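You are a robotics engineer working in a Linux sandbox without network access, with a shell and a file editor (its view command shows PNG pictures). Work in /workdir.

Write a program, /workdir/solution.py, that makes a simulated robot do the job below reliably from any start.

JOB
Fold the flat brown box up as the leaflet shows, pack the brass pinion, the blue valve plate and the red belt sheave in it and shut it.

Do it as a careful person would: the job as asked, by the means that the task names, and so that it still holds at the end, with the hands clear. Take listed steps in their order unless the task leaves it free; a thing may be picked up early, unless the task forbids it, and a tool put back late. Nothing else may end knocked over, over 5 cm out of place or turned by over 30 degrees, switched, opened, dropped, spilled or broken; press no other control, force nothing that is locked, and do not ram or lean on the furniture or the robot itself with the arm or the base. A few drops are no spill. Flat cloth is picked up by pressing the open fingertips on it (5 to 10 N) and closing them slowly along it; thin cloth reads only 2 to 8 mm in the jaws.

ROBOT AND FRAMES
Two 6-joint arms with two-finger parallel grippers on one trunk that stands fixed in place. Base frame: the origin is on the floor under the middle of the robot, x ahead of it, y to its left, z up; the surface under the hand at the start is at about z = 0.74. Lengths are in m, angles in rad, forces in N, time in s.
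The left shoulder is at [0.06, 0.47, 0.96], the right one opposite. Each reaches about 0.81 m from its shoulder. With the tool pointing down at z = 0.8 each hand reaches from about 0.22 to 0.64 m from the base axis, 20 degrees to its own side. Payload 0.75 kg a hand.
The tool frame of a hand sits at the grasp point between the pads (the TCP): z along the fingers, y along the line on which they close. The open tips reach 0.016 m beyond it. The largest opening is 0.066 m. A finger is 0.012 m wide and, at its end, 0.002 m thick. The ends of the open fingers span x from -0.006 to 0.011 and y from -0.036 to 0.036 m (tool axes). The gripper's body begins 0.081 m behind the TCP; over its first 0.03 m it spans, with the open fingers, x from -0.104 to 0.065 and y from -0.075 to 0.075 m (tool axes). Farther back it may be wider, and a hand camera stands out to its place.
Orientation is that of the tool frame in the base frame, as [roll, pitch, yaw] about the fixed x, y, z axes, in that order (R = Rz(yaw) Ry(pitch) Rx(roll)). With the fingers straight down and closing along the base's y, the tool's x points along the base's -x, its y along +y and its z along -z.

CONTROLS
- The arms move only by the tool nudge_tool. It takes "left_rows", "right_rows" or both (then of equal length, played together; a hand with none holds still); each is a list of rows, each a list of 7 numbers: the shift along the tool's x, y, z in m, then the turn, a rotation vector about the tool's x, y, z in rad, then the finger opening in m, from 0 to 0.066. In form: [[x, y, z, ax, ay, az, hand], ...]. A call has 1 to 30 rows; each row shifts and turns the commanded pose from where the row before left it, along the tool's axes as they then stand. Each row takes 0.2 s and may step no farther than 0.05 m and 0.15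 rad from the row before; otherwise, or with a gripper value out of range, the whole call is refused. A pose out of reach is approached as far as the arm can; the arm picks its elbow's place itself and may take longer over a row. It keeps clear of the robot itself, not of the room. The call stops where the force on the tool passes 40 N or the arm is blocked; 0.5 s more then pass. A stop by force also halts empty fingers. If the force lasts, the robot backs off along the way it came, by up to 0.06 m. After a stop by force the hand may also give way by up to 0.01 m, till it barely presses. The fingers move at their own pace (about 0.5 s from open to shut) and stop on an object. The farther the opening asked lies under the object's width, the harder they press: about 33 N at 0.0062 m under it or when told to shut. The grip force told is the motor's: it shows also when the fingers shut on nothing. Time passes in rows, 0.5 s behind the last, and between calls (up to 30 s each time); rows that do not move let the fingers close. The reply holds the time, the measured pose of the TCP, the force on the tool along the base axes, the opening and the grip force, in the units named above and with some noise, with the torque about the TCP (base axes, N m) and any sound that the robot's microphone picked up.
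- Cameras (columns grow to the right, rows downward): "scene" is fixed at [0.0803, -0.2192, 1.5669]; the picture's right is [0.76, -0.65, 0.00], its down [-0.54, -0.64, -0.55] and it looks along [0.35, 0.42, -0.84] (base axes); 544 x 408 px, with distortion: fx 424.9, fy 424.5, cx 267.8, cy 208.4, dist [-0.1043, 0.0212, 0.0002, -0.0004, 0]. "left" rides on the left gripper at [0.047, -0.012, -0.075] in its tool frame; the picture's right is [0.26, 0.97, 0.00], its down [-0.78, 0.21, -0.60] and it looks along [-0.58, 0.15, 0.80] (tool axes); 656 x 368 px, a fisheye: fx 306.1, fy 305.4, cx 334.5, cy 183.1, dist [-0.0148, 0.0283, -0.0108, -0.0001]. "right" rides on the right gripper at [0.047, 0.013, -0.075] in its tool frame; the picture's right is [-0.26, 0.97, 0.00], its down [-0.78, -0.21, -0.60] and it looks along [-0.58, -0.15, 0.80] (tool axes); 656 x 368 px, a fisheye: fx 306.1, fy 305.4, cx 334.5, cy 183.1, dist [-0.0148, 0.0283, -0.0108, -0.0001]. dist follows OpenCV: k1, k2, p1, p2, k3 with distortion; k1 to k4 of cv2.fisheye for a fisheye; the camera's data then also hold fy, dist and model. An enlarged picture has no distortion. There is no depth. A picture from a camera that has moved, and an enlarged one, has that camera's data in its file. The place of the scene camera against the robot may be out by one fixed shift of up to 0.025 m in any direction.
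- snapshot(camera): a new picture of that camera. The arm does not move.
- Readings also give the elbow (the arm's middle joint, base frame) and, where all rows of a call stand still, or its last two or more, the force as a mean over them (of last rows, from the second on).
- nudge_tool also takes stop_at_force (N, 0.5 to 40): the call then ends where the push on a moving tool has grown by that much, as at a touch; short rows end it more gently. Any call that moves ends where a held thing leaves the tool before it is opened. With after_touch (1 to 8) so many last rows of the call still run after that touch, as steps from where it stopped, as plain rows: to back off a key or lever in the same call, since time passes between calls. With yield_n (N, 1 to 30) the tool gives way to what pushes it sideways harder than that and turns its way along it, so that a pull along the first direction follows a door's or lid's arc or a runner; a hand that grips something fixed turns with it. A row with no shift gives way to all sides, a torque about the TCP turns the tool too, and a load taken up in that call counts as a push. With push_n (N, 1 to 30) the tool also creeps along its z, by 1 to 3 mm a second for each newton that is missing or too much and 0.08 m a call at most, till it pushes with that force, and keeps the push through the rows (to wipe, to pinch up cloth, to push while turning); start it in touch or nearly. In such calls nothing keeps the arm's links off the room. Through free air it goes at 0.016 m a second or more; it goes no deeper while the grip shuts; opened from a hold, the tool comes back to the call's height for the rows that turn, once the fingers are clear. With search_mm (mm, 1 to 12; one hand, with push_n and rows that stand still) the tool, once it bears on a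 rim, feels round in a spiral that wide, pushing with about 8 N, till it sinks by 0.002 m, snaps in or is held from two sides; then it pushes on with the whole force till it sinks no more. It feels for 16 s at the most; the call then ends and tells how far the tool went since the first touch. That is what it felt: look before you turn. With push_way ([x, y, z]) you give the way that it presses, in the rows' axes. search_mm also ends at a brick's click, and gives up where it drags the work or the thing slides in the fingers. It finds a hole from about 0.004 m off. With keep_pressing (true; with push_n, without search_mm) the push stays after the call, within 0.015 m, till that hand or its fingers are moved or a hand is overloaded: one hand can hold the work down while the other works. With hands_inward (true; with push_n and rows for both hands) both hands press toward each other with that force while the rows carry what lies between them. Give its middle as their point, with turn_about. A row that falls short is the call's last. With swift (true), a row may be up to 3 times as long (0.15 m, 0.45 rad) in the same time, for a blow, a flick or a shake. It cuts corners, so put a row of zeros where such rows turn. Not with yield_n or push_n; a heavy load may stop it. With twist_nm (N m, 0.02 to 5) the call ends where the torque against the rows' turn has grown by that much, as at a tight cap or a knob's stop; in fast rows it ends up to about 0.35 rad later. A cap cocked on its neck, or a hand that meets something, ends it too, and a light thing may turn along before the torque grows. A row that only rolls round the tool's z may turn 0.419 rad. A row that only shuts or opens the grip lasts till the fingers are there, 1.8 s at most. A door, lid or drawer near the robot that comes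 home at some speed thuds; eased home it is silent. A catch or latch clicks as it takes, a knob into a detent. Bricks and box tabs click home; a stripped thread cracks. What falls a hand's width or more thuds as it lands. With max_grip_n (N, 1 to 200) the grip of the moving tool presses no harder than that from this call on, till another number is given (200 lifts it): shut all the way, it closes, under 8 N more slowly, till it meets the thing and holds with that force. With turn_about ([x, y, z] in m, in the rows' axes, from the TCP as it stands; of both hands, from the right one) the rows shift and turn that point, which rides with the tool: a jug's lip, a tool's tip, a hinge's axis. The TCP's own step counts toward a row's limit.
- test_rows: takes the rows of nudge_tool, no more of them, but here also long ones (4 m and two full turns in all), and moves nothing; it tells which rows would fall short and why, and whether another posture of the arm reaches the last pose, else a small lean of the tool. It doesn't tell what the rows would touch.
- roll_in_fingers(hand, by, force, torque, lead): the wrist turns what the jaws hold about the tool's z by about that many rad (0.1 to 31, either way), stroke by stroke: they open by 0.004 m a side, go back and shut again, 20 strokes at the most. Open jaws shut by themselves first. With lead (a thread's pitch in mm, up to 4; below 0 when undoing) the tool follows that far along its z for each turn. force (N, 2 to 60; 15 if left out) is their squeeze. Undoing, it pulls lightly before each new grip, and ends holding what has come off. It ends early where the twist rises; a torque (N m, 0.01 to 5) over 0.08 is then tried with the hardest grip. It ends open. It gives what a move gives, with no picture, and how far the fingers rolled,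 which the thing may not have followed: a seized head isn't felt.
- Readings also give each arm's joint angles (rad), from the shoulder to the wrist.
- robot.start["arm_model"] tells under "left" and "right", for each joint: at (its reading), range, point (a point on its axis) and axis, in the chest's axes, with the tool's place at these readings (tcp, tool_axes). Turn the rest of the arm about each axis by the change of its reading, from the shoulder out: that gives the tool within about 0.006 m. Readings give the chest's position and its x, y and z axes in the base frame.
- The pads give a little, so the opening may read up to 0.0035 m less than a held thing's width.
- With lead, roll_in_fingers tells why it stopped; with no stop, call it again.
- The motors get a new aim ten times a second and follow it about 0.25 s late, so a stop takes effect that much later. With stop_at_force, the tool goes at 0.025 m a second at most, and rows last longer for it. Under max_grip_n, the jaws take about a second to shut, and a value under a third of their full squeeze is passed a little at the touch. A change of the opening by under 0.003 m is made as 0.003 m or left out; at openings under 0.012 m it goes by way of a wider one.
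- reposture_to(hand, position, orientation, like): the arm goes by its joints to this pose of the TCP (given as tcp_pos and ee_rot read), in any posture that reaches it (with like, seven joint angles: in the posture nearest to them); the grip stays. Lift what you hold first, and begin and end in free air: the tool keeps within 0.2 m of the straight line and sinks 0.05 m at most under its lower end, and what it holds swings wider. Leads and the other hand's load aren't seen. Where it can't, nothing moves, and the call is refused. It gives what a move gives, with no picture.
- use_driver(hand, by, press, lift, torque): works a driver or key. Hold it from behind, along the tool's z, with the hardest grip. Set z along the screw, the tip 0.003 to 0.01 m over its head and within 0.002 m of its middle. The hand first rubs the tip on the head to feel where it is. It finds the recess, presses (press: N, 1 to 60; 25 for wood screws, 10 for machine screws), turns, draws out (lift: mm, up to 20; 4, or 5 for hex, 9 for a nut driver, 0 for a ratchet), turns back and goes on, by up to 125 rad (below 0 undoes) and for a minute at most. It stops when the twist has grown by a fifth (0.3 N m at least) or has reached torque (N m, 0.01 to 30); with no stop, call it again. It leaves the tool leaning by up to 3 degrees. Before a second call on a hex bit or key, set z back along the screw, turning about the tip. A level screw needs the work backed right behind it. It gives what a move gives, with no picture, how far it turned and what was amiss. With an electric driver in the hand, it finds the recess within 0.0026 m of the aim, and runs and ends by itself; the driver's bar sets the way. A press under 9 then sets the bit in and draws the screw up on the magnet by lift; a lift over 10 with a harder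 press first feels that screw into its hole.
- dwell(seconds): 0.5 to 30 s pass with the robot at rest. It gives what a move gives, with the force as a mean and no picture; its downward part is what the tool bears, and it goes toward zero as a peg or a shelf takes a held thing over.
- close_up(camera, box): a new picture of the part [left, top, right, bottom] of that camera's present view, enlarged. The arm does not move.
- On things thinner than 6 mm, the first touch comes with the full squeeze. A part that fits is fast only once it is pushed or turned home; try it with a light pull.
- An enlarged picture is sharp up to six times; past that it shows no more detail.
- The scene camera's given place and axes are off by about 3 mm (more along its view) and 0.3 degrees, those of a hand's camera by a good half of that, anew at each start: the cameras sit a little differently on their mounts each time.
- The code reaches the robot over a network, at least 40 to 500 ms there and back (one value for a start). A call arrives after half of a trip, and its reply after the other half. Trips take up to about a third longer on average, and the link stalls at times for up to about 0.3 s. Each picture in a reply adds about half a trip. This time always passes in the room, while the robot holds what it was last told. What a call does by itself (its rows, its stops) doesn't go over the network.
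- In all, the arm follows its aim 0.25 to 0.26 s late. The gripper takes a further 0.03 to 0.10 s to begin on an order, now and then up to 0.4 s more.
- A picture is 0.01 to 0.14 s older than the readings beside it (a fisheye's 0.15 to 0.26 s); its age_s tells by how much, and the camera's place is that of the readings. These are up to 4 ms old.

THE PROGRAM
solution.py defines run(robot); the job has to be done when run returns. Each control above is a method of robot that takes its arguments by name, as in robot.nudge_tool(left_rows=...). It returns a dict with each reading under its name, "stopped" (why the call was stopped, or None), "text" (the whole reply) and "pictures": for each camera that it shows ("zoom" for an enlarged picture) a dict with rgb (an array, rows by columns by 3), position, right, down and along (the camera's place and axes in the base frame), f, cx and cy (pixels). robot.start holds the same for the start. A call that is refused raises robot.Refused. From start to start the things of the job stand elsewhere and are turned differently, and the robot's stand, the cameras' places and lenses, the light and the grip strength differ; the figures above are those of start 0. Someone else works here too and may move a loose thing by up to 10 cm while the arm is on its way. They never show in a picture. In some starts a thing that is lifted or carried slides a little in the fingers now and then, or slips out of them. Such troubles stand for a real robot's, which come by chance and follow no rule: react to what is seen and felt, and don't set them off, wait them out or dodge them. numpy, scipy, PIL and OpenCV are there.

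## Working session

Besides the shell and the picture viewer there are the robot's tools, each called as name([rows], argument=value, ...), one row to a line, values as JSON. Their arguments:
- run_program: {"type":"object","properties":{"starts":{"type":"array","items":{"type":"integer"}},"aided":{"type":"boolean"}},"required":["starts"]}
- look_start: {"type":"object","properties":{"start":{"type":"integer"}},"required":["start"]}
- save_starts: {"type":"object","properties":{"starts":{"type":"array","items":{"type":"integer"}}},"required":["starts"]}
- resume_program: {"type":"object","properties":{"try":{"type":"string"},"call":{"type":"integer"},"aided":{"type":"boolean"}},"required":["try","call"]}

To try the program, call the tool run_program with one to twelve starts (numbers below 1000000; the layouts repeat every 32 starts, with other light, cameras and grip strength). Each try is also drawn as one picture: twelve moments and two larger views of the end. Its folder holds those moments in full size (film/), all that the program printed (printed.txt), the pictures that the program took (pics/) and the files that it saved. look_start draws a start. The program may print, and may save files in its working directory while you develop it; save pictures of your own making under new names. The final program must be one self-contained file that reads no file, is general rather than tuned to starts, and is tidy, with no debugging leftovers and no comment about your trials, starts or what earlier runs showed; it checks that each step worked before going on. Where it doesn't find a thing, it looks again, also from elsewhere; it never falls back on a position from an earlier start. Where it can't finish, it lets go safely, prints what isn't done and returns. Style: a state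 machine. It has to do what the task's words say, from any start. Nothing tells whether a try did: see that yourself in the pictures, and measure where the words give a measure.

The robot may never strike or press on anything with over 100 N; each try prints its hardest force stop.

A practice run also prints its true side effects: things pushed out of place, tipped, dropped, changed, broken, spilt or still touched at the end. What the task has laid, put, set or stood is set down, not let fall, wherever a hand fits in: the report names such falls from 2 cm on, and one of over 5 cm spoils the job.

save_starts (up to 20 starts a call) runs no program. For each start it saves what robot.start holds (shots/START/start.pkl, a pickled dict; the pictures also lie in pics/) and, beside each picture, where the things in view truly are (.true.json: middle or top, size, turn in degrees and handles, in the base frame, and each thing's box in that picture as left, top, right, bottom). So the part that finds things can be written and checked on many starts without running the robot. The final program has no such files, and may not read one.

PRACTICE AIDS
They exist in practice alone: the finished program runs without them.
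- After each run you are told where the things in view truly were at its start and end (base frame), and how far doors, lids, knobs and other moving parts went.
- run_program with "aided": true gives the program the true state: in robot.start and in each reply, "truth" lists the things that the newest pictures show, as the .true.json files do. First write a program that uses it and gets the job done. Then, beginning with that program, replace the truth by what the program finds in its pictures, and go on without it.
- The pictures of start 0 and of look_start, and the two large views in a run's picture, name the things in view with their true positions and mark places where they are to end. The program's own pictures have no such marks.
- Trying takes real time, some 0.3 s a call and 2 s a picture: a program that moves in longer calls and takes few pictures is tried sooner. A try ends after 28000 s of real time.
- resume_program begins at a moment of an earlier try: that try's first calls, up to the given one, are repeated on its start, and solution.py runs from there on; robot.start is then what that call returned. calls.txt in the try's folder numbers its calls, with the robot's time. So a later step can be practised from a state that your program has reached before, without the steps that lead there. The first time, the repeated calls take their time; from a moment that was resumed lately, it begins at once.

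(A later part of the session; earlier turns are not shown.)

run_program(starts=[0,5,1,3,7,8,9,10,13], aided=true)

```text
start 0: the program ran to its end; ended at 615 s after 290 calls; force stops 0; side effects: none; picture: runs/093_start0/film.png
truly, at the start (base frame, m): flat brown box middle [0.436, 0.18, 0.741], turned 21.0 degrees; brass pinion middle [0.35, -0.041, 0.749], turned -85.0 degrees; flat brown box inside top [0.436, 0.182, 0.743], turned 21.0 degrees; blue valve plate middle [0.382, -0.143, 0.749], turned -67.0 degrees; red belt sheave middle [0.464, -0.098, 0.749], turned -1.0 degrees; flat brown box left side middle [0.33, 0.139, 0.741], turned to 0.0 degrees (shut 90.0, open 0.0); flat brown box left back ear middle [0.294, 0.231, 0.741], turned to 0.0 degrees (shut 90.0, open 0.0); flat brown box left front ear middle [0.366, 0.044, 0.741], turned to -0.0 degrees (shut 90.0, open 0.0); flat brown box back wall middle [0.401, 0.273, 0.741], turned to -0.0 degrees (shut 90.0, open 0.0); flat brown box front wall middle [0.472, 0.087, 0.741], turned to -0.0 degrees (shut 90.0, open 0.0); flat brown box wall top middle [0.481, 0.063, 0.741], turned to -0.0 degrees (shut 90.0, open 0.0); flat brown box left lid wing middle [0.269, 0.326, 0.741], turned to 0.0 degrees (shut 90.0, open 0.0); flat brown box inner wall middle [0.49, 0.039, 0.741], turned to 0.0 degrees (shut 90.0, open 0.0); flat brown box lid middle [0.367, 0.36, 0.741], turned to 0.0 degrees (shut 90.0, open 0.0); flat brown box right side middle [0.543, 0.221, 0.741], turned to 0.0 degrees (shut 90.0, open 0.0); flat brown box right back ear middle [0.507, 0.313, 0.741], turned to 0.0 degrees (shut 90.0, open 0.0)
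truly, at the end (base frame, m): flat brown box middle [0.393, -0.013, 0.741], turned 0.0 degrees; flat brown box inside top [0.393, -0.012, 0.743], turned 0.0 degrees; flat brown box wall top middle [0.394, -0.087, 0.787], turned to 86.8 degrees (shut 90.0, open 0.0); flat brown box front wall middle [0.394, -0.09, 0.764], turned to 89.4 degrees (shut 90.0, open 0.0); flat brown box inner wall middle [0.393, -0.083, 0.765], turned to 92.2 degrees (shut 90.0, open 0.0); flat brown box lid flap middle [0.393, -0.078, 0.762], turned to 84.4 degrees (shut 90.0, open 0.0); flat brown box lid middle [0.393, -0.006, 0.783], turned to 95.2 degrees (shut 90.0, open 0.0); flat brown box left side middle [0.301, -0.014, 0.764], turned to 89.6 degrees (shut 90.0, open 0.0); flat brown box left lid wing middle [0.307, -0.009, 0.766], turned to 93.0 degrees (shut 90.0, open 0.0); flat brown box right side middle [0.484, -0.013, 0.764], turned to 91.6 degrees (shut 90.0, open 0.0); flat brown box right lid wing middle [0.479, -0.008, 0.766], turned to 94.5 degrees (shut 90.0, open 0.0); flat brown box back wall middle [0.393, 0.064, 0.764], turned to 87.4 degrees (shut 90.0, open 0.0); leaflet middle [0.734, 0.23, 0.873], turned -85.0 degrees
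truly, parts that move: flat brown box left side turns from 90 (shut) to 0 (open) degrees: 0 at the start, 0 to 150.8 on the way, 89.6 at the end; flat brown box left back ear turns from 90 (shut) to 0 (open) degrees: 0 at the start, -44.1 to 162.2 on the way, 89.5 at the end; flat brown box left front ear turns from 90 (shut) to 0 (open) degrees: -0 at the start, -44.2 to 163.4 on the way, 89.6 at the end; flat brown box back wall turns from 90 (shut) to 0 (open) degrees: -0 at the start, -0 to 90.6 on the way, 87.4 at the end; flat brown box front wall turns from 90 (shut) to 0 (open) degrees: -0 at the start, -0 to 89.9 on the way, 89.4 at the end; flat brown box wall top turns from 90 (shut) to 0 (open) degrees: -0 at the start, -0.1 to 87.6 on the way, 86.8 at the end; flat brown box left lid wing turns from 90 (shut) to 0 (open) degrees: 0 at the start, 0 to 161.8 on the way, 93 at the end; flat brown box inner wall turns from 90 (shut) to 0 (open) degrees: 0 at the start, 0 to 110 on the way, 92.2 at the end
The box is folded, packed and shut.
fS=92 nS=90 fFE=90 nFE=90 fBE=90 nBE=90 FW=89 WT=87 IW=92 BW=87 L=95 fW=94 nW=93 FL=84 real 1708

start 5: the program ran to its end; ended at 551 s after 270 calls; force stops 0; side effects: none; picture: runs/093_start5/film.png
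truly, at the start (base frame, m): flat brown box middle [0.503, 0.198, 0.741], turned 3.0 degrees; brass pinion middle [0.339, -0.046, 0.749], turned -150.0 degrees; flat brown box inside top [0.503, 0.2, 0.743], turned 3.0 degrees; blue valve plate middle [0.48, -0.083, 0.749], turned -146.0 degrees; red belt sheave middle [0.397, -0.179, 0.749], turned -103.0 degrees; flat brown box left front ear middle [0.394, 0.091, 0.741], turned to -0.0 degrees (shut 90.0, open 0.0); flat brown box left side middle [0.389, 0.193, 0.741], turned to 0.0 degrees (shut 90.0, open 0.0); flat brown box inner wall middle [0.51, 0.048, 0.741], turned to 0.0 degrees (shut 90.0, open 0.0); flat brown box wall top middle [0.509, 0.073, 0.741], turned to -0.0 degrees (shut 90.0, open 0.0); flat brown box left back ear middle [0.384, 0.292, 0.741], turned to 0.0 degrees (shut 90.0, open 0.0); flat brown box front wall middle [0.507, 0.099, 0.741], turned to -0.0 degrees (shut 90.0, open 0.0); flat brown box back wall middle [0.498, 0.298, 0.741], turned to -0.0 degrees (shut 90.0, open 0.0); flat brown box left lid wing middle [0.389, 0.389, 0.741], turned to 0.0 degrees (shut 90.0, open 0.0)
truly, at the end (base frame, m): flat brown box middle [0.389, -0.011, 0.741], turned 0.0 degrees; brass pinion middle [0.333, -0.313, 0.749], turned -177.0 degrees; flat brown box inside top [0.389, -0.01, 0.743], turned 0.0 degrees; blue valve plate middle [0.492, -0.234, 0.749], turned -153.0 degrees; red belt sheave middle [0.393, -0.237, 0.749], turned -110.0 degrees; flat brown box lid flap middle [0.39, 0.211, 0.887], turned to 1.1 degrees (shut 90.0, open 0.0); flat brown box wall top middle [0.388, -0.085, 0.787], turned to 82.6 degrees (shut 90.0, open 0.0); flat brown box lid middle [0.389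, 0.15, 0.821], turned to 10.9 degrees (shut 90.0, open 0.0); flat brown box front wall middle [0.388, -0.088, 0.764], turned to 89.4 degrees (shut 90.0, open 0.0); flat brown box inner wall middle [0.388, -0.081, 0.765], turned to 96.4 degrees (shut 90.0, open 0.0); flat brown box left lid wing middle [0.285, 0.153, 0.823], turned to 0.1 degrees (shut 90.0, open 0.0); flat brown box right lid wing middle [0.494, 0.152, 0.823], turned to 0.1 degrees (shut 90.0, open 0.0); flat brown box left side middle [0.297, -0.011, 0.764], turned to 89.5 degrees (shut 90.0, open 0.0); flat brown box right side middle [0.48, -0.012, 0.764], turned to 91.5 degrees (shut 90.0, open 0.0); flat brown box back wall middle [0.389, 0.084, 0.755], turned to 36.4 degrees (shut 90.0, open 0.0); flat brown box left back ear middle [0.323, 0.062, 0.764], turned to 90.4 degrees (shut 90.0, open 0.0)
truly, parts that move: flat brown box left front ear turns from 90 (shut) to 0 (open) degrees: -0 at the start, -36.6 to 163.8 on the way, 89.6 at the end; flat brown box left side turns from 90 (shut) to 0 (open) degrees: 0 at the start, 0 to 148.9 on the way, 89.5 at the end; flat brown box inner wall turns from 90 (shut) to 0 (open) degrees: 0 at the start, 0 to 100.3 on the way, 96.4 at the end; flat brown box wall top turns from 90 (shut) to 0 (open) degrees: -0 at the start, -0.1 to 93.7 on the way, 82.6 at the end; flat brown box left back ear turns from 90 (shut) to 0 (open) degrees: 0 at the start, -36.6 to 162.1 on the way, 90.4 at the end; flat brown box front wall turns from 90 (shut) to 0 (open) degrees: -0 at the start, -0 to 89.6 on the way, 89.4 at the end; flat brown box back wall turns from 90 (shut) to 0 (open) degrees: -0 at the start, -0 to 86.6 on the way, 36.4 at the end; flat brown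 box left lid wing turns from 90 (shut) to 0 (open) degrees: 0 at the start, 0 to 0.1 on the way, 0.1 at the end
Trying to pack the three parts: the brass pinion is not to be seen
Trying to pack the three parts: the brass pinion is not to be seen
Trying to pack the three parts: the brass pinion is not to be seen
Trying to pack the three parts: the brass pinion is not to be seen
Not done: pack the three parts, fold the lid's far wing, fold the lid's near wing, fold the lid's flap, shut the lid
fS=92 nS=90 fFE=90 nFE=90 fBE=92 nBE=90 FW=89 WT=83 IW=96 BW=36 L=11 fW=0 nW=0 FL=1 real 1308

start 1: the program ran to its end; ended at 658 s after 317 calls; force stops 0; side effects: none; picture: runs/093_start1/film.png
truly, at the start (base frame, m): flat brown box middle [0.405, 0.091, 0.741], turned 23.0 degrees; brass pinion middle [0.319, -0.123, 0.749], turned 133.0 degrees; flat brown box inside top [0.404, 0.093, 0.743], turned 23.0 degrees; blue valve plate middle [0.579, -0.146, 0.749], turned 159.0 degrees; red belt sheave middle [0.48, -0.099, 0.749], turned 8.0 degrees; flat brown box back wall middle [0.367, 0.183, 0.741], turned to -0.0 degrees (shut 90.0, open 0.0); flat brown box left front ear middle [0.338, -0.046, 0.741], turned to -0.0 degrees (shut 90.0, open 0.0); flat brown box inner wall middle [0.462, -0.048, 0.741], turned to 0.0 degrees (shut 90.0, open 0.0); flat brown box right side middle [0.51, 0.135, 0.741], turned to 0.0 degrees (shut 90.0, open 0.0); flat brown box left side middle [0.299, 0.048, 0.741], turned to 0.0 degrees (shut 90.0, open 0.0); flat brown box wall top middle [0.453, -0.024, 0.741], turned to -0.0 degrees (shut 90.0, open 0.0); flat brown box right back ear middle [0.472, 0.226, 0.741], turned to 0.0 degrees (shut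 90.0, open 0.0); flat brown box left back ear middle [0.262, 0.139, 0.741], turned to 0.0 degrees (shut 90.0, open 0.0); flat brown box front wall middle [0.443, 0.0, 0.741], turned to -0.0 degrees (shut 90.0, open 0.0); flat brown box lid middle [0.331, 0.27, 0.741], turned to -0.0 degrees (shut 90.0, open 0.0); flat brown box right front ear middle [0.549, 0.041, 0.741], turned to -0.0 degrees (shut 90.0, open 0.0)
truly, at the end (base frame, m): flat brown box wall top middle [0.396, -0.082, 0.787], turned to 89.7 degrees (shut 90.0, open 0.0); flat brown box front wall middle [0.396, -0.085, 0.764], turned to 89.3 degrees (shut 90.0, open 0.0); flat brown box inner wall middle [0.396, -0.078, 0.764], turned to 89.4 degrees (shut 90.0, open 0.0); flat brown box lid middle [0.396, -0.001, 0.783], turned to 95.2 degrees (shut 90.0, open 0.0); flat brown box left side middle [0.305, -0.008, 0.764], turned to 89.9 degrees (shut 90.0, open 0.0); flat brown box left lid wing middle [0.311, -0.003, 0.766], turned to 93.9 degrees (shut 90.0, open 0.0); flat brown box right side middle [0.487, -0.009, 0.764], turned to 91.1 degrees (shut 90.0, open 0.0); flat brown box right lid wing middle [0.483, -0.004, 0.766], turned to 91.3 degrees (shut 90.0, open 0.0); flat brown box back wall middle [0.397, 0.069, 0.764], turned to 87.4 degrees (shut 90.0, open 0.0); leaflet middle [0.769, 0.285, 0.873], turned -100.0 degrees
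truly, parts that move: flat brown box back wall turns from 90 (shut) to 0 (open) degrees: -0 at the start, -0 to 90.6 on the way, 87.4 at the end; flat brown box left front ear turns from 90 (shut) to 0 (open) degrees: -0 at the start, -41.7 to 156.9 on the way, 89.6 at the end; flat brown box inner wall turns from 90 (shut) to 0 (open) degrees: 0 at the start, -0.6 to 108.6 on the way, 89.4 at the end; flat brown box right side turns from 90 (shut) to 0 (open) degrees: 0 at the start, 0 to 147.5 on the way, 91.1 at the end; flat brown box left side turns from 90 (shut) to 0 (open) degrees: 0 at the start, 0 to 150.2 on the way, 89.9 at the end; flat brown box wall top turns from 90 (shut) to 0 (open) degrees: -0 at the start, -0.1 to 92.9 on the way, 89.7 at the end; flat brown box right back ear turns from 90 (shut) to 0 (open) degrees: 0 at the start, -31.7 to 156.9 on the way, 91.6 at the end; flat brown box left back ear turns from 90 (shut) to 0 (open) degrees: 0 at the start, -41.6 to 162.8 on the way, 89.4 at the end
Carrying the brass pinion: a move was cut short: stopped in row 5 (right hand): the held thing left the tool; the commanded pose is now the measured one
The box is folded, packed and shut.
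fS=91 nS=90 fFE=90 nFE=90 fBE=92 nBE=89 FW=89 WT=90 IW=89 BW=87 L=95 fW=91 nW=94 FL=84 real 1819

start 3: the program ran to its end; ended at 635 s after 305 calls; force stops 0; side effects: none; picture: runs/093_start3/film.png
truly, at the start (base frame, m): flat brown box middle [0.469, 0.159, 0.741], turned 10.0 degrees; brass pinion middle [0.262, -0.136, 0.749], turned -81.0 degrees; flat brown box inside top [0.469, 0.161, 0.743], turned 10.0 degrees; blue valve plate middle [0.344, -0.115, 0.749], turned -79.0 degrees; red belt sheave middle [0.568, -0.132, 0.749], turned -56.0 degrees; flat brown box back wall middle [0.451, 0.257, 0.741], turned to -0.0 degrees (shut 90.0, open 0.0); flat brown box left back ear middle [0.339, 0.235, 0.741], turned to 0.0 degrees (shut 90.0, open 0.0); flat brown box left side middle [0.357, 0.138, 0.741], turned to 0.0 degrees (shut 90.0, open 0.0); flat brown box lid middle [0.434, 0.349, 0.741], turned to 0.0 degrees (shut 90.0, open 0.0); flat brown box left lid wing middle [0.331, 0.333, 0.741], turned to 0.0 degrees (shut 90.0, open 0.0); flat brown box right back ear middle [0.563, 0.277, 0.741], turned to 0.0 degrees (shut 90.0, open 0.0); flat brown box right side middle [0.581, 0.18, 0.741], turned to 0.0 degrees (shut 90.0, open 0.0); flat brown box front wall middle [0.487, 0.061, 0.741], turned to -0.0 degrees (shut 90.0, open 0.0); flat brown box left front ear middle [0.375, 0.038, 0.741], turned to -0.0 degrees (shut 90.0, open 0.0); flat brown box right lid wing middle [0.536, 0.371, 0.741], turned to 0.0 degrees (shut 90.0, open 0.0); flat brown box wall top middle [0.492, 0.036, 0.741], turned to -0.0 degrees (shut 90.0, open 0.0)
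truly, at the end (base frame, m): flat brown box middle [0.403, -0.014, 0.741], turned 0.0 degrees; flat brown box wall top middle [0.403, -0.087, 0.787], turned to 87.1 degrees (shut 90.0, open 0.0); flat brown box front wall middle [0.403, -0.091, 0.764], turned to 89.3 degrees (shut 90.0, open 0.0); flat brown box inner wall middle [0.403, -0.084, 0.765], turned to 92.0 degrees (shut 90.0, open 0.0); flat brown box lid middle [0.403, -0.007, 0.783], turned to 95.2 degrees (shut 90.0, open 0.0); flat brown box left side middle [0.312, -0.014, 0.764], turned to 89.7 degrees (shut 90.0, open 0.0); flat brown box left lid wing middle [0.317, -0.009, 0.766], turned to 93.5 degrees (shut 90.0, open 0.0); flat brown box right side middle [0.495, -0.014, 0.764], turned to 89.8 degrees (shut 90.0, open 0.0); flat brown box back wall middle [0.403, 0.064, 0.764], turned to 87.4 degrees (shut 90.0, open 0.0); leaflet middle [0.773, 0.132, 0.873], turned -94.0 degrees
truly, parts that move: flat brown box back wall turns from 90 (shut) to 0 (open) degrees: -0 at the start, -0.2 to 90.6 on the way, 87.4 at the end; flat brown box left back ear turns from 90 (shut) to 0 (open) degrees: 0 at the start, -32.4 to 157.7 on the way, 89.4 at the end; flat brown box left side turns from 90 (shut) to 0 (open) degrees: 0 at the start, 0 to 147.8 on the way, 89.7 at the end; flat brown box lid turns from 90 (shut) to 0 (open) degrees: 0 at the start, -0.1 to 95.2 on the way, 95.2 at the end; flat brown box left lid wing turns from 90 (shut) to 0 (open) degrees: 0 at the start, 0 to 162.9 on the way, 93.5 at the end; flat brown box right back ear turns from 90 (shut) to 0 (open) degrees: 0 at the start, -42.6 to 154.8 on the way, 90.8 at the end; flat brown box right side turns from 90 (shut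) to 0 (open) degrees: 0 at the start, 0 to 150.8 on the way, 89.8 at the end; flat brown box front wall turns from 90 (shut) to 0 (open) degrees: -0 at the start, -0 to 89.7 on the way, 89.3 at the end
The box is folded, packed and shut.
fS=90 nS=90 fFE=90 nFE=90 fBE=91 nBE=89 FW=89 WT=87 IW=92 BW=87 L=95 fW=95 nW=94 FL=84 real 1759

start 7: the program ran to its end; ended at 622 s after 296 calls; force stops 0; side effects: none; picture: runs/093_start7/film.png
truly, at the start (base frame, m): flat brown box middle [0.348, 0.102, 0.741], turned 3.0 degrees; brass pinion middle [0.541, -0.043, 0.749], turned 1.0 degrees; flat brown box inside top [0.348, 0.104, 0.743], turned 3.0 degrees; blue valve plate middle [0.525, -0.208, 0.749], turned -43.0 degrees; red belt sheave middle [0.427, -0.156, 0.749], turned -140.0 degrees; flat brown box back wall middle [0.342, 0.201, 0.741], turned to -0.0 degrees (shut 90.0, open 0.0); flat brown box left side middle [0.234, 0.096, 0.741], turned to 0.0 degrees (shut 90.0, open 0.0); flat brown box front wall middle [0.354, 0.003, 0.741], turned to -0.0 degrees (shut 90.0, open 0.0); flat brown box inner wall middle [0.357, -0.048, 0.741], turned to 0.0 degrees (shut 90.0, open 0.0); flat brown box right side middle [0.462, 0.109, 0.741], turned to 0.0 degrees (shut 90.0, open 0.0); flat brown box left back ear middle [0.229, 0.194, 0.741], turned to 0.0 degrees (shut 90.0, open 0.0); flat brown box wall top middle [0.355, -0.023, 0.741], turned to -0.0 degrees (shut 90.0, open 0.0); flat brown box right back ear middle [0.456, 0.207, 0.741], turned to 0.0 degrees (shut 90.0, open 0.0); flat brown box left front ear middle [0.24, -0.006, 0.741], turned to -0.0 degrees (shut 90.0, open 0.0); flat brown box right front ear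 middle [0.468, 0.007, 0.741], turned to -0.0 degrees (shut 90.0, open 0.0); flat brown box lid middle [0.337, 0.295, 0.741], turned to 0.0 degrees (shut 90.0, open 0.0)
truly, at the end (base frame, m): flat brown box wall top middle [0.396, -0.09, 0.787], turned to 83.7 degrees (shut 90.0, open 0.0); flat brown box front wall middle [0.396, -0.094, 0.764], turned to 89.4 degrees (shut 90.0, open 0.0); flat brown box inner wall middle [0.396, -0.087, 0.765], turned to 95.4 degrees (shut 90.0, open 0.0); flat brown box lid middle [0.397, -0.01, 0.783], turned to 95.2 degrees (shut 90.0, open 0.0); flat brown box left side middle [0.305, -0.016, 0.764], turned to 89.6 degrees (shut 90.0, open 0.0); flat brown box left lid wing middle [0.311, -0.011, 0.766], turned to 94.0 degrees (shut 90.0, open 0.0); flat brown box right side middle [0.489, -0.018, 0.764], turned to 89.6 degrees (shut 90.0, open 0.0); flat brown box back wall middle [0.398, 0.061, 0.764], turned to 87.4 degrees (shut 90.0, open 0.0); flat brown box left back ear middle [0.332, 0.057, 0.764], turned to 89.8 degrees (shut 90.0, open 0.0); leaflet middle [0.758, 0.151, 0.873], turned -85.0 degrees
truly, parts that move: flat brown box back wall turns from 90 (shut) to 0 (open) degrees: -0 at the start, -0.1 to 90.5 on the way, 87.4 at the end; flat brown box left side turns from 90 (shut) to 0 (open) degrees: 0 at the start, 0 to 148.5 on the way, 89.6 at the end; flat brown box front wall turns from 90 (shut) to 0 (open) degrees: -0 at the start, -0 to 89.8 on the way, 89.4 at the end; flat brown box inner wall turns from 90 (shut) to 0 (open) degrees: 0 at the start, 0 to 109 on the way, 95.4 at the end; flat brown box right side turns from 90 (shut) to 0 (open) degrees: 0 at the start, 0 to 149.5 on the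 way, 89.6 at the end; flat brown box left back ear turns from 90 (shut) to 0 (open) degrees: 0 at the start, -35.1 to 158.5 on the way, 89.8 at the end; flat brown box wall top turns from 90 (shut) to 0 (open) degrees: -0 at the start, -0.1 to 83.7 on the way, 83.7 at the end; flat brown box right back ear turns from 90 (shut) to 0 (open) degrees: 0 at the start, -37.6 to 149.6 on the way, 90 at the end
The box is folded, packed and shut.
fS=90 nS=90 fFE=90 nFE=90 fBE=90 nBE=90 FW=89 WT=84 IW=95 BW=87 L=95 fW=94 nW=94 FL=84 real 1723

start 8: the program ran to its end; ended at 868 s after 354 calls; force stops 0; side effects: none; picture: runs/093_start8/film.png
truly, at the start (base frame, m): flat brown box middle [0.468, 0.15, 0.741], turned 29.0 degrees; brass pinion middle [0.416, -0.27, 0.749], turned 176.0 degrees; flat brown box inside top [0.467, 0.151, 0.743], turned 29.0 degrees; blue valve plate middle [0.653, -0.144, 0.749], turned 161.0 degrees; red belt sheave middle [0.4, -0.167, 0.749], turned -12.0 degrees; flat brown box left front ear middle [0.418, 0.005, 0.741], turned to -0.0 degrees (shut 90.0, open 0.0); flat brown box left side middle [0.368, 0.094, 0.741], turned to 0.0 degrees (shut 90.0, open 0.0); flat brown box left back ear middle [0.32, 0.18, 0.741], turned to 0.0 degrees (shut 90.0, open 0.0); flat brown box back wall middle [0.419, 0.236, 0.741], turned to -0.0 degrees (shut 90.0, open 0.0); flat brown box inner wall middle [0.542, 0.018, 0.741], turned to 0.0 degrees (shut 90.0, open 0.0); flat brown box left lid wing middle [0.281, 0.27, 0.741], turned to 0.0 degrees (shut 90.0, open 0.0); flat brown box wall top middle [0.529, 0.041, 0.741], turned to -0.0 degrees (shut 90.0, open 0.0); flat brown box front wall middle [0.517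, 0.063, 0.741], turned to -0.0 degrees (shut 90.0, open 0.0); flat brown box lid middle [0.373, 0.318, 0.741], turned to 0.0 degrees (shut 90.0, open 0.0); flat brown box right side middle [0.567, 0.206, 0.741], turned to 0.0 degrees (shut 90.0, open 0.0); flat brown box right back ear middle [0.519, 0.292, 0.741], turned to 0.0 degrees (shut 90.0, open 0.0)
truly, at the end (base frame, m): flat brown box wall top middle [0.39, -0.088, 0.787], turned to 87.2 degrees (shut 90.0, open 0.0); flat brown box front wall middle [0.39, -0.091, 0.764], turned to 89.3 degrees (shut 90.0, open 0.0); flat brown box inner wall middle [0.39, -0.084, 0.765], turned to 91.9 degrees (shut 90.0, open 0.0); flat brown box lid middle [0.392, -0.007, 0.783], turned to 95.2 degrees (shut 90.0, open 0.0); flat brown box left side middle [0.3, -0.012, 0.764], turned to 89.9 degrees (shut 90.0, open 0.0); flat brown box left lid wing middle [0.306, -0.008, 0.766], turned to 94.3 degrees (shut 90.0, open 0.0); flat brown box right side middle [0.483, -0.016, 0.764], turned to 89.9 degrees (shut 90.0, open 0.0); flat brown box back wall middle [0.393, 0.064, 0.764], turned to 87.4 degrees (shut 90.0, open 0.0); leaflet middle [0.742, 0.134, 0.873], turned -95.0 degrees
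truly, parts that move: flat brown box left front ear turns from 90 (shut) to 0 (open) degrees: -0 at the start, -32.8 to 162.8 on the way, 89.6 at the end; flat brown box left side turns from 90 (shut) to 0 (open) degrees: 0 at the start, 0 to 147.9 on the way, 89.9 at the end; flat brown box left back ear turns from 90 (shut) to 0 (open) degrees: 0 at the start, -32.8 to 162.6 on the way, 90.9 at the end; flat brown box back wall turns from 90 (shut) to 0 (open) degrees: -0 at the start, -0.1 to 90.6 on the way, 87.4 at the end; flat brown box inner wall turns from 90 (shut) to 0 (open) degrees: 0 at the start, 0 to 108 on the way, 91.9 at the end; flat brown box left lid wing turns from 90 (shut) to 0 (open) degrees: 0 at the start, 0 to 164.7 on the way, 94.3 at the end; flat brown box wall top turns from 90 (shut) to 0 (open) degrees: -0 at the start, -0.1 to 97.3 on the way, 87.2 at the end; flat brown box front wall turns from 90 (shut) to 0 (open) degrees: -0 at the start, -0 to 89.8 on the way, 89.3 at the end
Trying to fold the lid's far wing: the far wing does not stay up
The box is folded, packed and shut.
fS=90 nS=90 fFE=90 nFE=90 fBE=89 nBE=91 FW=89 WT=87 IW=92 BW=87 L=95 fW=94 nW=94 FL=84 real 2328

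start 9: the program ran to its end; ended at 725 s after 301 calls; force stops 0; side effects: none; picture: runs/093_start9/film.png
truly, at the start (base frame, m): flat brown box middle [0.439, 0.175, 0.741], turned -11.0 degrees; brass pinion middle [0.44, -0.144, 0.749], turned -84.0 degrees; flat brown box inside top [0.439, 0.176, 0.743], turned -11.0 degrees; blue valve plate middle [0.35, -0.117, 0.749], turned 0.0 degrees; red belt sheave middle [0.468, -0.302, 0.749], turned 81.0 degrees; flat brown box left side middle [0.327, 0.196, 0.741], turned to 0.0 degrees (shut 90.0, open 0.0); flat brown box left front ear middle [0.308, 0.096, 0.741], turned to -0.0 degrees (shut 90.0, open 0.0); flat brown box inner wall middle [0.41, 0.027, 0.741], turned to 0.0 degrees (shut 90.0, open 0.0); flat brown box front wall middle [0.42, 0.077, 0.741], turned to -0.0 degrees (shut 90.0, open 0.0); flat brown box wall top middle [0.415, 0.052, 0.741], turned to -0.0 degrees (shut 90.0, open 0.0); flat brown box left back ear middle [0.346, 0.293, 0.741], turned to 0.0 degrees (shut 90.0, open 0.0); flat brown box back wall middle [0.458, 0.272, 0.741], turned to -0.0 degrees (shut 90.0, open 0.0); flat brown box right side middle [0.551, 0.153, 0.741], turned to 0.0 degrees (shut 90.0, open 0.0); flat brown box right front ear middle [0.532, 0.053, 0.741], turned to -0.0 degrees (shut 90.0, open 0.0); flat brown box left lid wing middle [0.374, 0.387, 0.741], turned to 0.0 degrees (shut 90.0, open 0.0); flat brown box lid middle [0.475, 0.364, 0.741], turned to 0.0 degrees (shut 90.0, open 0.0)
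truly, at the end (base frame, m): flat brown box middle [0.394, -0.013, 0.741], turned -1.0 degrees; flat brown box wall top middle [0.393, -0.086, 0.787], turned to 88.8 degrees (shut 90.0, open 0.0); flat brown box front wall middle [0.393, -0.09, 0.764], turned to 89.3 degrees (shut 90.0, open 0.0); flat brown box inner wall middle [0.393, -0.083, 0.765], turned to 90.3 degrees (shut 90.0, open 0.0); flat brown box left front ear middle [0.33, -0.085, 0.764], turned to 89.6 degrees (shut 90.0, open 0.0); flat brown box lid middle [0.394, -0.006, 0.783], turned to 95.1 degrees (shut 90.0, open 0.0); flat brown box left side middle [0.302, -0.012, 0.764], turned to 89.6 degrees (shut 90.0, open 0.0); flat brown box left lid wing middle [0.308, -0.007, 0.766], turned to 94.2 degrees (shut 90.0, open 0.0); flat brown box right side middle [0.485, -0.014, 0.764], turned to 91.3 degrees (shut 90.0, open 0.0); flat brown box back wall middle [0.395, 0.065, 0.764], turned to 87.5 degrees (shut 90.0, open 0.0); leaflet middle [0.723, 0.22, 0.873], turned -90.0 degrees
truly, parts that move: flat brown box left side turns from 90 (shut) to 0 (open) degrees: 0 at the start, 0 to 149 on the way, 89.6 at the end; flat brown box left front ear turns from 90 (shut) to 0 (open) degrees: -0 at the start, -36.3 to 162.7 on the way, 89.6 at the end; flat brown box inner wall turns from 90 (shut) to 0 (open) degrees: 0 at the start, 0 to 108.8 on the way, 90.3 at the end; flat brown box front wall turns from 90 (shut) to 0 (open) degrees: -0 at the start, -0 to 89.8 on the way, 89.3 at the end; flat brown box wall top turns from 90 (shut) to 0 (open) degrees: -0 at the start, -0.1 to 97.8 on the way, 88.8 at the end; flat brown box left back ear turns from 90 (shut) to 0 (open) degrees: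 0 at the start, -36.2 to 160.9 on the way, 89.4 at the end; flat brown box back wall turns from 90 (shut) to 0 (open) degrees: -0 at the start, -0.1 to 90.6 on the way, 87.5 at the end; flat brown box right side turns from 90 (shut) to 0 (open) degrees: 0 at the start, 0 to 148.8 on the way, 91.3 at the end
The box is folded, packed and shut.
fS=91 nS=90 fFE=90 nFE=90 fBE=91 nBE=89 FW=89 WT=89 IW=90 BW=88 L=95 fW=96 nW=94 FL=84 real 1933

start 10: the program ran to its end; ended at 738 s after 299 calls; force stops 0; side effects: none; picture: runs/093_start10/film.png
truly, at the start (base frame, m): flat brown box middle [0.387, 0.083, 0.741], turned -37.0 degrees; brass pinion middle [0.284, -0.095, 0.749], turned 175.0 degrees; flat brown box inside top [0.388, 0.085, 0.743], turned -37.0 degrees; blue valve plate middle [0.391, -0.317, 0.749], turned -6.0 degrees; red belt sheave middle [0.551, -0.123, 0.749], turned -70.0 degrees; flat brown box front wall middle [0.327, 0.004, 0.741], turned to -0.0 degrees (shut 90.0, open 0.0); flat brown box left side middle [0.295, 0.152, 0.741], turned to 0.0 degrees (shut 90.0, open 0.0); flat brown box wall top middle [0.312, -0.017, 0.741], turned to -0.0 degrees (shut 90.0, open 0.0); flat brown box left front ear middle [0.235, 0.07, 0.741], turned to -0.0 degrees (shut 90.0, open 0.0); flat brown box inner wall middle [0.297, -0.037, 0.741], turned to 0.0 degrees (shut 90.0, open 0.0); flat brown box back wall middle [0.446, 0.163, 0.741], turned to -0.0 degrees (shut 90.0, open 0.0); flat brown box left back ear middle [0.355, 0.231, 0.741], turned to 0.0 degrees (shut 90.0, open 0.0); flat brown box right side middle [0.478, 0.015, 0.741], turned to 0.0 degrees (shut 90.0, open 0.0); flat brown box right front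 ear middle [0.417, -0.066, 0.741], turned to -0.0 degrees (shut 90.0, open 0.0); flat brown box right back ear middle [0.537, 0.094, 0.741], turned to 0.0 degrees (shut 90.0, open 0.0); flat brown box lid middle [0.503, 0.238, 0.741], turned to 0.0 degrees (shut 90.0, open 0.0)
truly, at the end (base frame, m): flat brown box middle [0.398, -0.013, 0.741], turned -1.0 degrees; flat brown box wall top middle [0.397, -0.086, 0.787], turned to 85.6 degrees (shut 90.0, open 0.0); flat brown box front wall middle [0.397, -0.09, 0.764], turned to 89.4 degrees (shut 90.0, open 0.0); flat brown box inner wall middle [0.397, -0.082, 0.765], turned to 93.5 degrees (shut 90.0, open 0.0); flat brown box lid middle [0.398, -0.006, 0.783], turned to 95.2 degrees (shut 90.0, open 0.0); flat brown box left side middle [0.306, -0.012, 0.764], turned to 90.2 degrees (shut 90.0, open 0.0); flat brown box left lid wing middle [0.312, -0.007, 0.766], turned to 95.1 degrees (shut 90.0, open 0.0); flat brown box right lid wing middle [0.483, -0.009, 0.766], turned to 97.5 degrees (shut 90.0, open 0.0); flat brown box right side middle [0.489, -0.014, 0.764], turned to 91.5 degrees (shut 90.0, open 0.0); flat brown box back wall middle [0.398, 0.065, 0.764], turned to 87.4 degrees (shut 90.0, open 0.0); flat brown box left back ear middle [0.332, 0.061, 0.764], turned to 89.4 degrees (shut 90.0, open 0.0); leaflet middle [0.747, 0.219, 0.873], turned -74.0 degrees
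truly, parts that move: flat brown box front wall turns from 90 (shut) to 0 (open) degrees: -0 at the start, -0 to 89.6 on the way, 89.4 at the end; flat brown box left side turns from 90 (shut) to 0 (open) degrees: 0 at the start, 0 to 150.7 on the way, 90.2 at the end; flat brown box wall top turns from 90 (shut) to 0 (open) degrees: -0 at the start, -0.1 to 97 on the way, 85.6 at the end; flat brown box left front ear turns from 90 (shut) to 0 (open) degrees: -0 at the start, -43.6 to 157.6 on the way, 89.6 at the end; flat brown box inner wall turns from 90 (shut) to 0 (open) degrees: 0 at the start, -0.6 to 100 on the way, 93.5 at the end; flat brown box back wall turns from 90 (shut) to 0 (open) degrees: -0 at the start, -0 to 90.6 on the way, 87.4 at the end; flat brown box left back ear turns from 90 (shut) to 0 (open) degrees: 0 at the start, -43.6 to 162 on the way, 89.4 at the end; flat brown box right side turns from 90 (shut) to 0 (open) degrees: 0 at the start, 0 to 148.4 on the way, 91.5 at the end
The box is folded, packed and shut.
fS=92 nS=90 fFE=90 nFE=90 fBE=90 nBE=89 FW=89 WT=86 IW=94 BW=87 L=95 fW=98 nW=95 FL=84 real 2023

start 13: the program ran to its end; ended at 637 s after 298 calls; force stops 0; side effects: none; picture: runs/093_start13/film.png
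truly, at the start (base frame, m): flat brown box middle [0.353, 0.12, 0.741], turned 12.0 degrees; brass pinion middle [0.529, -0.104, 0.749], turned 52.0 degrees; flat brown box inside top [0.352, 0.122, 0.743], turned 12.0 degrees; blue valve plate middle [0.278, -0.16, 0.749], turned 146.0 degrees; red belt sheave middle [0.378, -0.175, 0.749], turned 25.0 degrees; flat brown box left side middle [0.241, 0.096, 0.741], turned to 0.0 degrees (shut 90.0, open 0.0); flat brown box inner wall middle [0.384, -0.027, 0.741], turned to 0.0 degrees (shut 90.0, open 0.0); flat brown box wall top middle [0.379, -0.002, 0.741], turned to -0.0 degrees (shut 90.0, open 0.0); flat brown box left front ear middle [0.262, -0.003, 0.741], turned to -0.0 degrees (shut 90.0, open 0.0); flat brown box front wall middle [0.373, 0.023, 0.741], turned to -0.0 degrees (shut 90.0, open 0.0); flat brown box left back ear middle [0.221, 0.193, 0.741], turned to 0.0 degrees (shut 90.0, open 0.0); flat brown box back wall middle [0.332, 0.217, 0.741], turned to -0.0 degrees (shut 90.0, open 0.0); flat brown box right side middle [0.464, 0.144, 0.741], turned to 0.0 degrees (shut 90.0, open 0.0); flat brown box right front ear middle [0.485, 0.044, 0.741], turned to -0.0 degrees (shut 90.0, open 0.0); flat brown box left lid wing middle [0.21, 0.29, 0.741], turned to 0.0 degrees (shut 90.0, open 0.0); flat brown box right back ear middle [0.443, 0.24, 0.741], turned to 0.0 degrees (shut 90.0, open 0.0)
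truly, at the end (base frame, m): flat brown box wall top middle [0.393, -0.09, 0.787], turned to 87.8 degrees (shut 90.0, open 0.0); flat brown box front wall middle [0.393, -0.093, 0.764], turned to 89.3 degrees (shut 90.0, open 0.0); flat brown box inner wall middle [0.393, -0.086, 0.765], turned to 91.3 degrees (shut 90.0, open 0.0); flat brown box lid middle [0.394, -0.01, 0.783], turned to 95.1 degrees (shut 90.0, open 0.0); flat brown box left side middle [0.302, -0.016, 0.764], turned to 89.6 degrees (shut 90.0, open 0.0); flat brown box left lid wing middle [0.308, -0.011, 0.766], turned to 93.7 degrees (shut 90.0, open 0.0); flat brown box right side middle [0.485, -0.018, 0.764], turned to 89.6 degrees (shut 90.0, open 0.0); flat brown box back wall middle [0.395, 0.061, 0.764], turned to 87.5 degrees (shut 90.0, open 0.0); flat brown box left back ear middle [0.328, 0.057, 0.764], turned to 89.8 degrees (shut 90.0, open 0.0); leaflet middle [0.768, 0.217, 0.873], turned -82.0 degrees
truly, parts that move: flat brown box left side turns from 90 (shut) to 0 (open) degrees: 0 at the start, 0 to 148.3 on the way, 89.6 at the end; flat brown box inner wall turns from 90 (shut) to 0 (open) degrees: 0 at the start, 0 to 99.7 on the way, 91.3 at the end; flat brown box wall top turns from 90 (shut) to 0 (open) degrees: -0 at the start, -0.1 to 96.9 on the way, 87.8 at the end; flat brown box left front ear turns from 90 (shut) to 0 (open) degrees: -0 at the start, -34.7 to 162.1 on the way, 89.6 at the end; flat brown box front wall turns from 90 (shut) to 0 (open) degrees: -0 at the start, -0 to 89.6 on the way, 89.3 at the end; flat brown box left back ear turns from 90 (shut) to 0 (open) degrees: 0 at the start, -34.6 to 159.4 on the way, 89.8 at the end; flat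 brown box back wall turns from 90 (shut) to 0 (open) degrees: -0 at the start, -0 to 90.6 on the way, 87.5 at the end; flat brown box right side turns from 90 (shut) to 0 (open) degrees: 0 at the start, 0 to 149.9 on the way, 89.6 at the end
The box is folded, packed and shut.
fS=90 nS=90 fFE=90 nFE=90 fBE=90 nBE=90 FW=89 WT=88 IW=91 BW=88 L=95 fW=97 nW=94 FL=85 real 1747
```

```bash
cd /workdir && cat dev/45_parts.py && grep -n "seen\|##\|!!" runs/093_start5/log.txt | cut -c1-220 | head -60
```

```text
# The parts: outlines in m, the width that the fingers take and the place in the box in mm

THICK = 0.018
CIRCLE = np.array([(cos(a), sin(a)) for a in range(0, 360, 15)])


class Part:
    def __init__(self, name, paint, outline, spot):
        self.name, self.paint, self.outline, self.spot = name, paint, np.array(outline), spot
        self.width, self.radius = np.ptp(self.outline[:, 1]), np.linalg.norm(self.outline, axis=1).max()
        self.round = len(outline) > 4
        self.place, self.yaw = None, 0.0

    @property
    def footprint(self):
        return self.place[:2] + self.outline @ rz(self.yaw)[:2, :2].T

    def silhouette(self, eye, middle, yaw, cell, size):
        """The part as the eye sees it, drawn round its middle on the level of its top."""
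        top = self.outline @ rz(yaw)[:2, :2].T
        foot = top + (eye[:2] - middle[:2] - top) * THICK / (eye[2] - middle[2] + THICK)
        image = np.zeros((2 * size + 1, 2 * size + 1), np.uint8)
        corners = np.int32((np.vstack([top, foot])[:, ::-1] / cell + size) * 16)
        return cv2.fillConvexPoly(image, cv2.convexHull(corners), 1, shift=4)

    def fit(self, view, evidence, middle):
        """The share of the part that shows near a guess, and the place of its top's middle and its yaw there."""
        cell, size, reach = 0.001, 65, 30
        corner = middle[:2] - (size + reach) * cell
        plan = view.plan(evidence, middle[2], cell, (corner, corner + (2 * (size + reach) + 0.5) * cell))
        inside, around = np.maximum(plan, -0.7).astype(np.float32), np.maximum(plan, 0).astype(np.float32)
        best = (-np.inf,)
        for yaw in np.radians([0] if self.round else np.arange(0, 180, 3)):
            shape = self.silhouette(view.eye, middle, yaw, cell, size)
            rim = cv2.dilate(shape, np.ones((17, 17))) - shape
            score = (cv2.matchTemplate(inside, shape.astype(np.float32), cv2.TM_CCORR)
                     - cv2.matchTemplate(around, rim.astype(np.float32), cv2.TM_CCORR)) / shape.sum()
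            if score.max() > best[0]:
                peak = np.argwhere(score > score.max() - 0.01).mean(0)
                best = score.max(), middle + np.r_[(peak - reach) * cell, 0], yaw
        return best

    def find(self, view, box):
        """The best match of the part in a picture: its share, its place and its yaw."""
        paint, on_box = view.paint[self.paint], Tracker.cover(view, box, NAMES)
        evidence = np.where(paint, 1.0, -1.0 * (view.table | view.card))
        if self.paint == "brass":
            evidence[view.card & ~paint & (cv2.dilate(np.uint8(on_box), np.ones((7, 7))) == 0)] = 0.6
        cell = 0.004
        plan = view.plan(np.maximum(evidence, 0), TABLE + THICK, cell).astype(np.float32)
        blobs = cv2.blur(plan, (11, 11)) - 1.5 * cv2.blur(plan, (31, 31))
        peaks = np.argwhere((blobs == cv2.dilate(blobs, np.ones((13, 13)))) & (blobs > 0.1))
        peaks = sorted(peaks, key=lambda peak: -blobs[tuple(peak)])[:3]
        guesses = [np.r_[AREA[0] + cell * peak, TABLE + THICK] for peak in peaks]
        for guess in guesses:
            guess[2] += 2 * HALF * (box.cast(guess, -UP[None])[0][0] >= 0)
        return max((self.fit(view, evidence, guess) for guess in guesses), key=lambda fit: fit[0], default=(0, None, 0))


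def parts():
    return [Part("brass pinion", "brass", 0.0235 * CIRCLE, (-32, -28)),
            Part("blue valve plate", "blue", np.array([(33, 20), (-33, 20), (-33, -20), (33, -20)]) / 1000, (35, 0)),
            Part("red belt sheave", "red", 0.025 * CIRCLE, (-32, 30))]
1:## call 0 FIND real 0
7:## call 16 CLEAR real 55
8:  seen 19 brass [0.339, -0.046] 0.44 0.91[4 6] | blue [0.48, -0.083] 0.87[3 3]2 0.31 | red [0.397, -0.179] 0.00 0.30
9:  seen 22 brass [0.339, -0.046] 0.48 0.91[4 6] | blue [0.48, -0.083] 0.81[7 6]2 0.81[5 6]2 | red [0.397, -0.179] 0.87[7 5] 0.11
10:  seen 25 brass [0.339, -0.046] 0.69[3 4] 0.91[4 6] | blue [0.48, -0.083] 0.83[6 5]2 0.32 | red [0.397, -0.179] 0.88[5 4] 0.32
13:  seen 30 brass [0.339, -0.046] 0.70[3 4] 0.91[4 6] | blue [0.48, -0.083] 0.65[4 6]2 0.81[5 6]2 | red [0.393, -0.237] 0.88[5 4] 0.47
14:  seen 33 brass [0.339, -0.046] 0.36 0.91[4 6] | blue [0.48, -0.083] 0.85[3 4]2 0.32 | red [0.393, -0.237] 0.00 0.00
17:  seen 38 brass [0.339, -0.046] 0.15 0.91[4 6] | blue [0.492, -0.234] 0.83[5 4]0 0.31 | red [0.393, -0.237] 0.00 0.90[5 4]
18:  seen 41 brass [0.339, -0.046] 0.90[2 3] 0.35 | blue [0.492, -0.234] 0.85[3 5]0 0.31 | red [0.393, -0.237] 0.36 0.00
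21:  seen 46 brass [0.333, -0.313] 0.92[6 3] 0.41 | blue [0.492, -0.234] 0.87[6 4]0 0.31 | red [0.393, -0.237] 0.88[6 4] 0.85[5 4]
22:## call 46 PLACE real 166
27:## call 65 FAR_SIDE real 250
35:## call 83 NEAR_SIDE real 344
43:## call 102 BACK_EARS real 450
47:## call 117 FRONT_EARS real 545
51:## call 132 FRONT_WALL real 648
62:## call 156 BACK_WALL real 839
70:## call 182 PACK real 990
72:  seen 188 brass [0.333, -0.313] 0.43 0.43 | blue [0.492, -0.234] 0.80[4 3]0 0.31 | red [0.393, -0.237] 0.83[3 1] 0.00
73:  seen 191 brass [0.333, -0.313] 0.43 0.44 | blue [0.492, -0.234] 0.81[4 1]-3 0.31 | red [0.393, -0.237] 0.85[3 1] 0.00
74:  seen 194 brass [0.333, -0.313] 0.35 0.43 | blue [0.492, -0.234] 0.83[4 2]0 0.31 | red [0.393, -0.237] 0.85[3 1] 0.00
75:  seen 197 brass [0.333, -0.313] 0.36 0.53[5 3] | blue [0.492, -0.234] 0.47 0.82[4 3]-3 | red [0.393, -0.237] 0.81[4 2] 0.88[4 2]
76:  seen 200 brass [0.333, -0.313] 0.41 0.48 | blue [0.492, -0.234] 0.43 0.78[4 3]0 | red [0.393, -0.237] 0.00 0.00
77:!! Trying to pack the three parts: the brass pinion is not to be seen
79:## call 204 PACK real 1070
81:  seen 210 brass [0.333, -0.313] 0.42 0.43 | blue [0.492, -0.234] 0.79[4 3]0 0.32 | red [0.393, -0.237] 0.84[3 1] 0.00
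82:  seen 213 brass [0.333, -0.313] 0.42 0.34 | blue [0.492, -0.234] 0.82[4 1]-3 0.31 | red [0.393, -0.237] 0.84[3 1] 0.00
83:  seen 216 brass [0.333, -0.313] 0.35 0.43 | blue [0.492, -0.234] 0.83[4 2]-3 0.31 | red [0.393, -0.237] 0.86[3 2] 0.00
84:  seen 219 brass [0.333, -0.313] 0.34 0.53[5 3] | blue [0.492, -0.234] 0.47 0.82[4 2]0 | red [0.393, -0.237] 0.82[3 2] 0.88[4 2]
85:  seen 222 brass [0.333, -0.313] 0.40 0.49 | blue [0.492, -0.234] 0.44 0.80[4 3]0 | red [0.393, -0.237] 0.00 0.00
86:!! Trying to pack the three parts: the brass pinion is not to be seen
88:## call 226 PACK real 1149
90:  seen 232 brass [0.333, -0.313] 0.42 0.43 | blue [0.492, -0.234] 0.80[4 2]0 0.30 | red [0.393, -0.237] 0.82[3 1] 0.00
91:  seen 235 brass [0.333, -0.313] 0.41 0.43 | blue [0.492, -0.234] 0.81[4 2]-3 0.31 | red [0.393, -0.237] 0.84[4 1] 0.00
92:  seen 238 brass [0.333, -0.313] -0.26 0.43 | blue [0.492, -0.234] 0.84[3 1]-3 0.32 | red [0.393, -0.237] 0.86[3 1] 0.00
93:  seen 241 brass [0.333, -0.313] 0.33 0.53[5 3] | blue [0.492, -0.234] 0.49 0.82[4 2]-3 | red [0.393, -0.237] 0.83[4 2] 0.88[4 2]
94:  seen 244 brass [0.333, -0.313] 0.42 0.48 | blue [0.492, -0.234] 0.43 0.77[4 3]0 | red [0.393, -0.237] 0.00 0.00
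95:!! Trying to pack the three parts: the brass pinion is not to be seen
97:## call 248 PACK real 1229
99:  seen 254 brass [0.333, -0.313] 0.41 0.43 | blue [0.492, -0.234] 0.80[4 2]0 0.31 | red [0.393, -0.237] 0.84[3 1] 0.00
100:  seen 257 brass [0.333, -0.313] 0.41 0.43 | blue [0.492, -0.234] 0.83[3 1]-3 0.31 | red [0.393, -0.237] 0.84[4 0] 0.00
101:  seen 260 brass [0.333, -0.313] 0.35 0.43 | blue [0.492, -0.234] 0.84[4 1]0 0.32 | red [0.393, -0.237] 0.86[3 1] 0.00
102:  seen 263 brass [0.333, -0.313] 0.03 0.52[5 3] | blue [0.492, -0.234] 0.49 0.82[5 2]-3 | red [0.393, -0.237] 0.81[4 2] 0.89[4 2]
103:  seen 266 brass [0.333, -0.313] 0.43 0.47 | blue [0.492, -0.234] 0.42 0.73[4 3]0 | red [0.393, -0.237] 0.00 0.00
104:!! Trying to pack the three parts: the brass pinion is not to be seen
106:!! Not done: pack the three parts, fold the lid's far wing, fold the lid's near wing, fold the lid's flap, shut the lid
107:!! fS=92 nS=90 fFE=90 nFE=90 fBE=92 nBE=90 FW=89 WT=83 IW=96 BW=36 L=11 fW=0 nW=0 FL=1 real 1308
```

```bash
cd /workdir && awk '/FAR_WING/,/NEAR_WING/' runs/093_start8/log.txt | cut -c1-200 | head -90
```

```text
## call 229 FAR_WING real 1265
look 233 [399, 389, 75] m0.02 t=533 d[1 1]0 @[0.392, -0.01]0 WT=85/85
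   wall IW=96 | r [-1 -74 30] e[-1 -1 0] F[-3 -3 3] g9.0
look 238 [160, 255, 16] m0.03 t=549 d[  1 -12]-0 @[0.392, -0.108]-1 BW=38/42 L=10/-0
look 244 [265, 158, 95] m0.03 t=569 d[1 1]-0 @[0.392, -0.108]0 BW=-0/0 L=2/2
look 248 [234, 119, 91] m0.01 t=578 d[2 1]-0 @[0.394, -0.108]2
look 252 [241, 117, 83] m0.01 t=587 d[1 1]0 @[0.397, -0.107]4
look 256 [242, 116, 61] m0.01 t=596 d[1 1]1 @[0.4, -0.105]6
look 260 [230, 119, 78] m0.01 t=605 d[1 1]0 @[0.403, -0.104]8 fW=6/6
look 264 [226, 121, 76] m0.00 t=614 d[1 1]0 @[0.403, -0.104]8 fW=18/19
   short -0.1 BW=0 L=0 fW=164 @=[0.403, -0.104]8 | l [49 223 16] e[3 2 -1] F[4 -1 6] g30.0
look 270 [203, 141, 56] m0.00 t=631 d[1 1]0 @[0.403, -0.104]8 L=0/2 fW=94/95
!! Trying to fold the lid's far wing: the far wing does not stay up
look 275 [214, 190, 82] m0.01 t=642 d[-3 33]-0 @[0.403, -0.104]8 BW=3/12 L=4/4 fW=94/104
## call 275 FAR_WING real 1681
look 279 [183, 415, 84] m0.02 t=658 d[1 2]-0 @[0.403, -0.104]8 WT=84/83 BW=3/6 L=4/1 fW=94/102
   wall BW=3 L=4 | r [0 -73 28] e[0 0 -2] F[-1 0 3] g9.0
look 284 [270, 426, 108] m0.02 t=673 d[2 1]0 @[0.389, -0.11]0 L=4/3
look 289 [256, 132, 89] m0.00 t=689 d[1 1]0 @[0.39, -0.11]0 BW=-0/-0 L=0/0 fW=94/95
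## call 289 NEAR_WING real 1793
```

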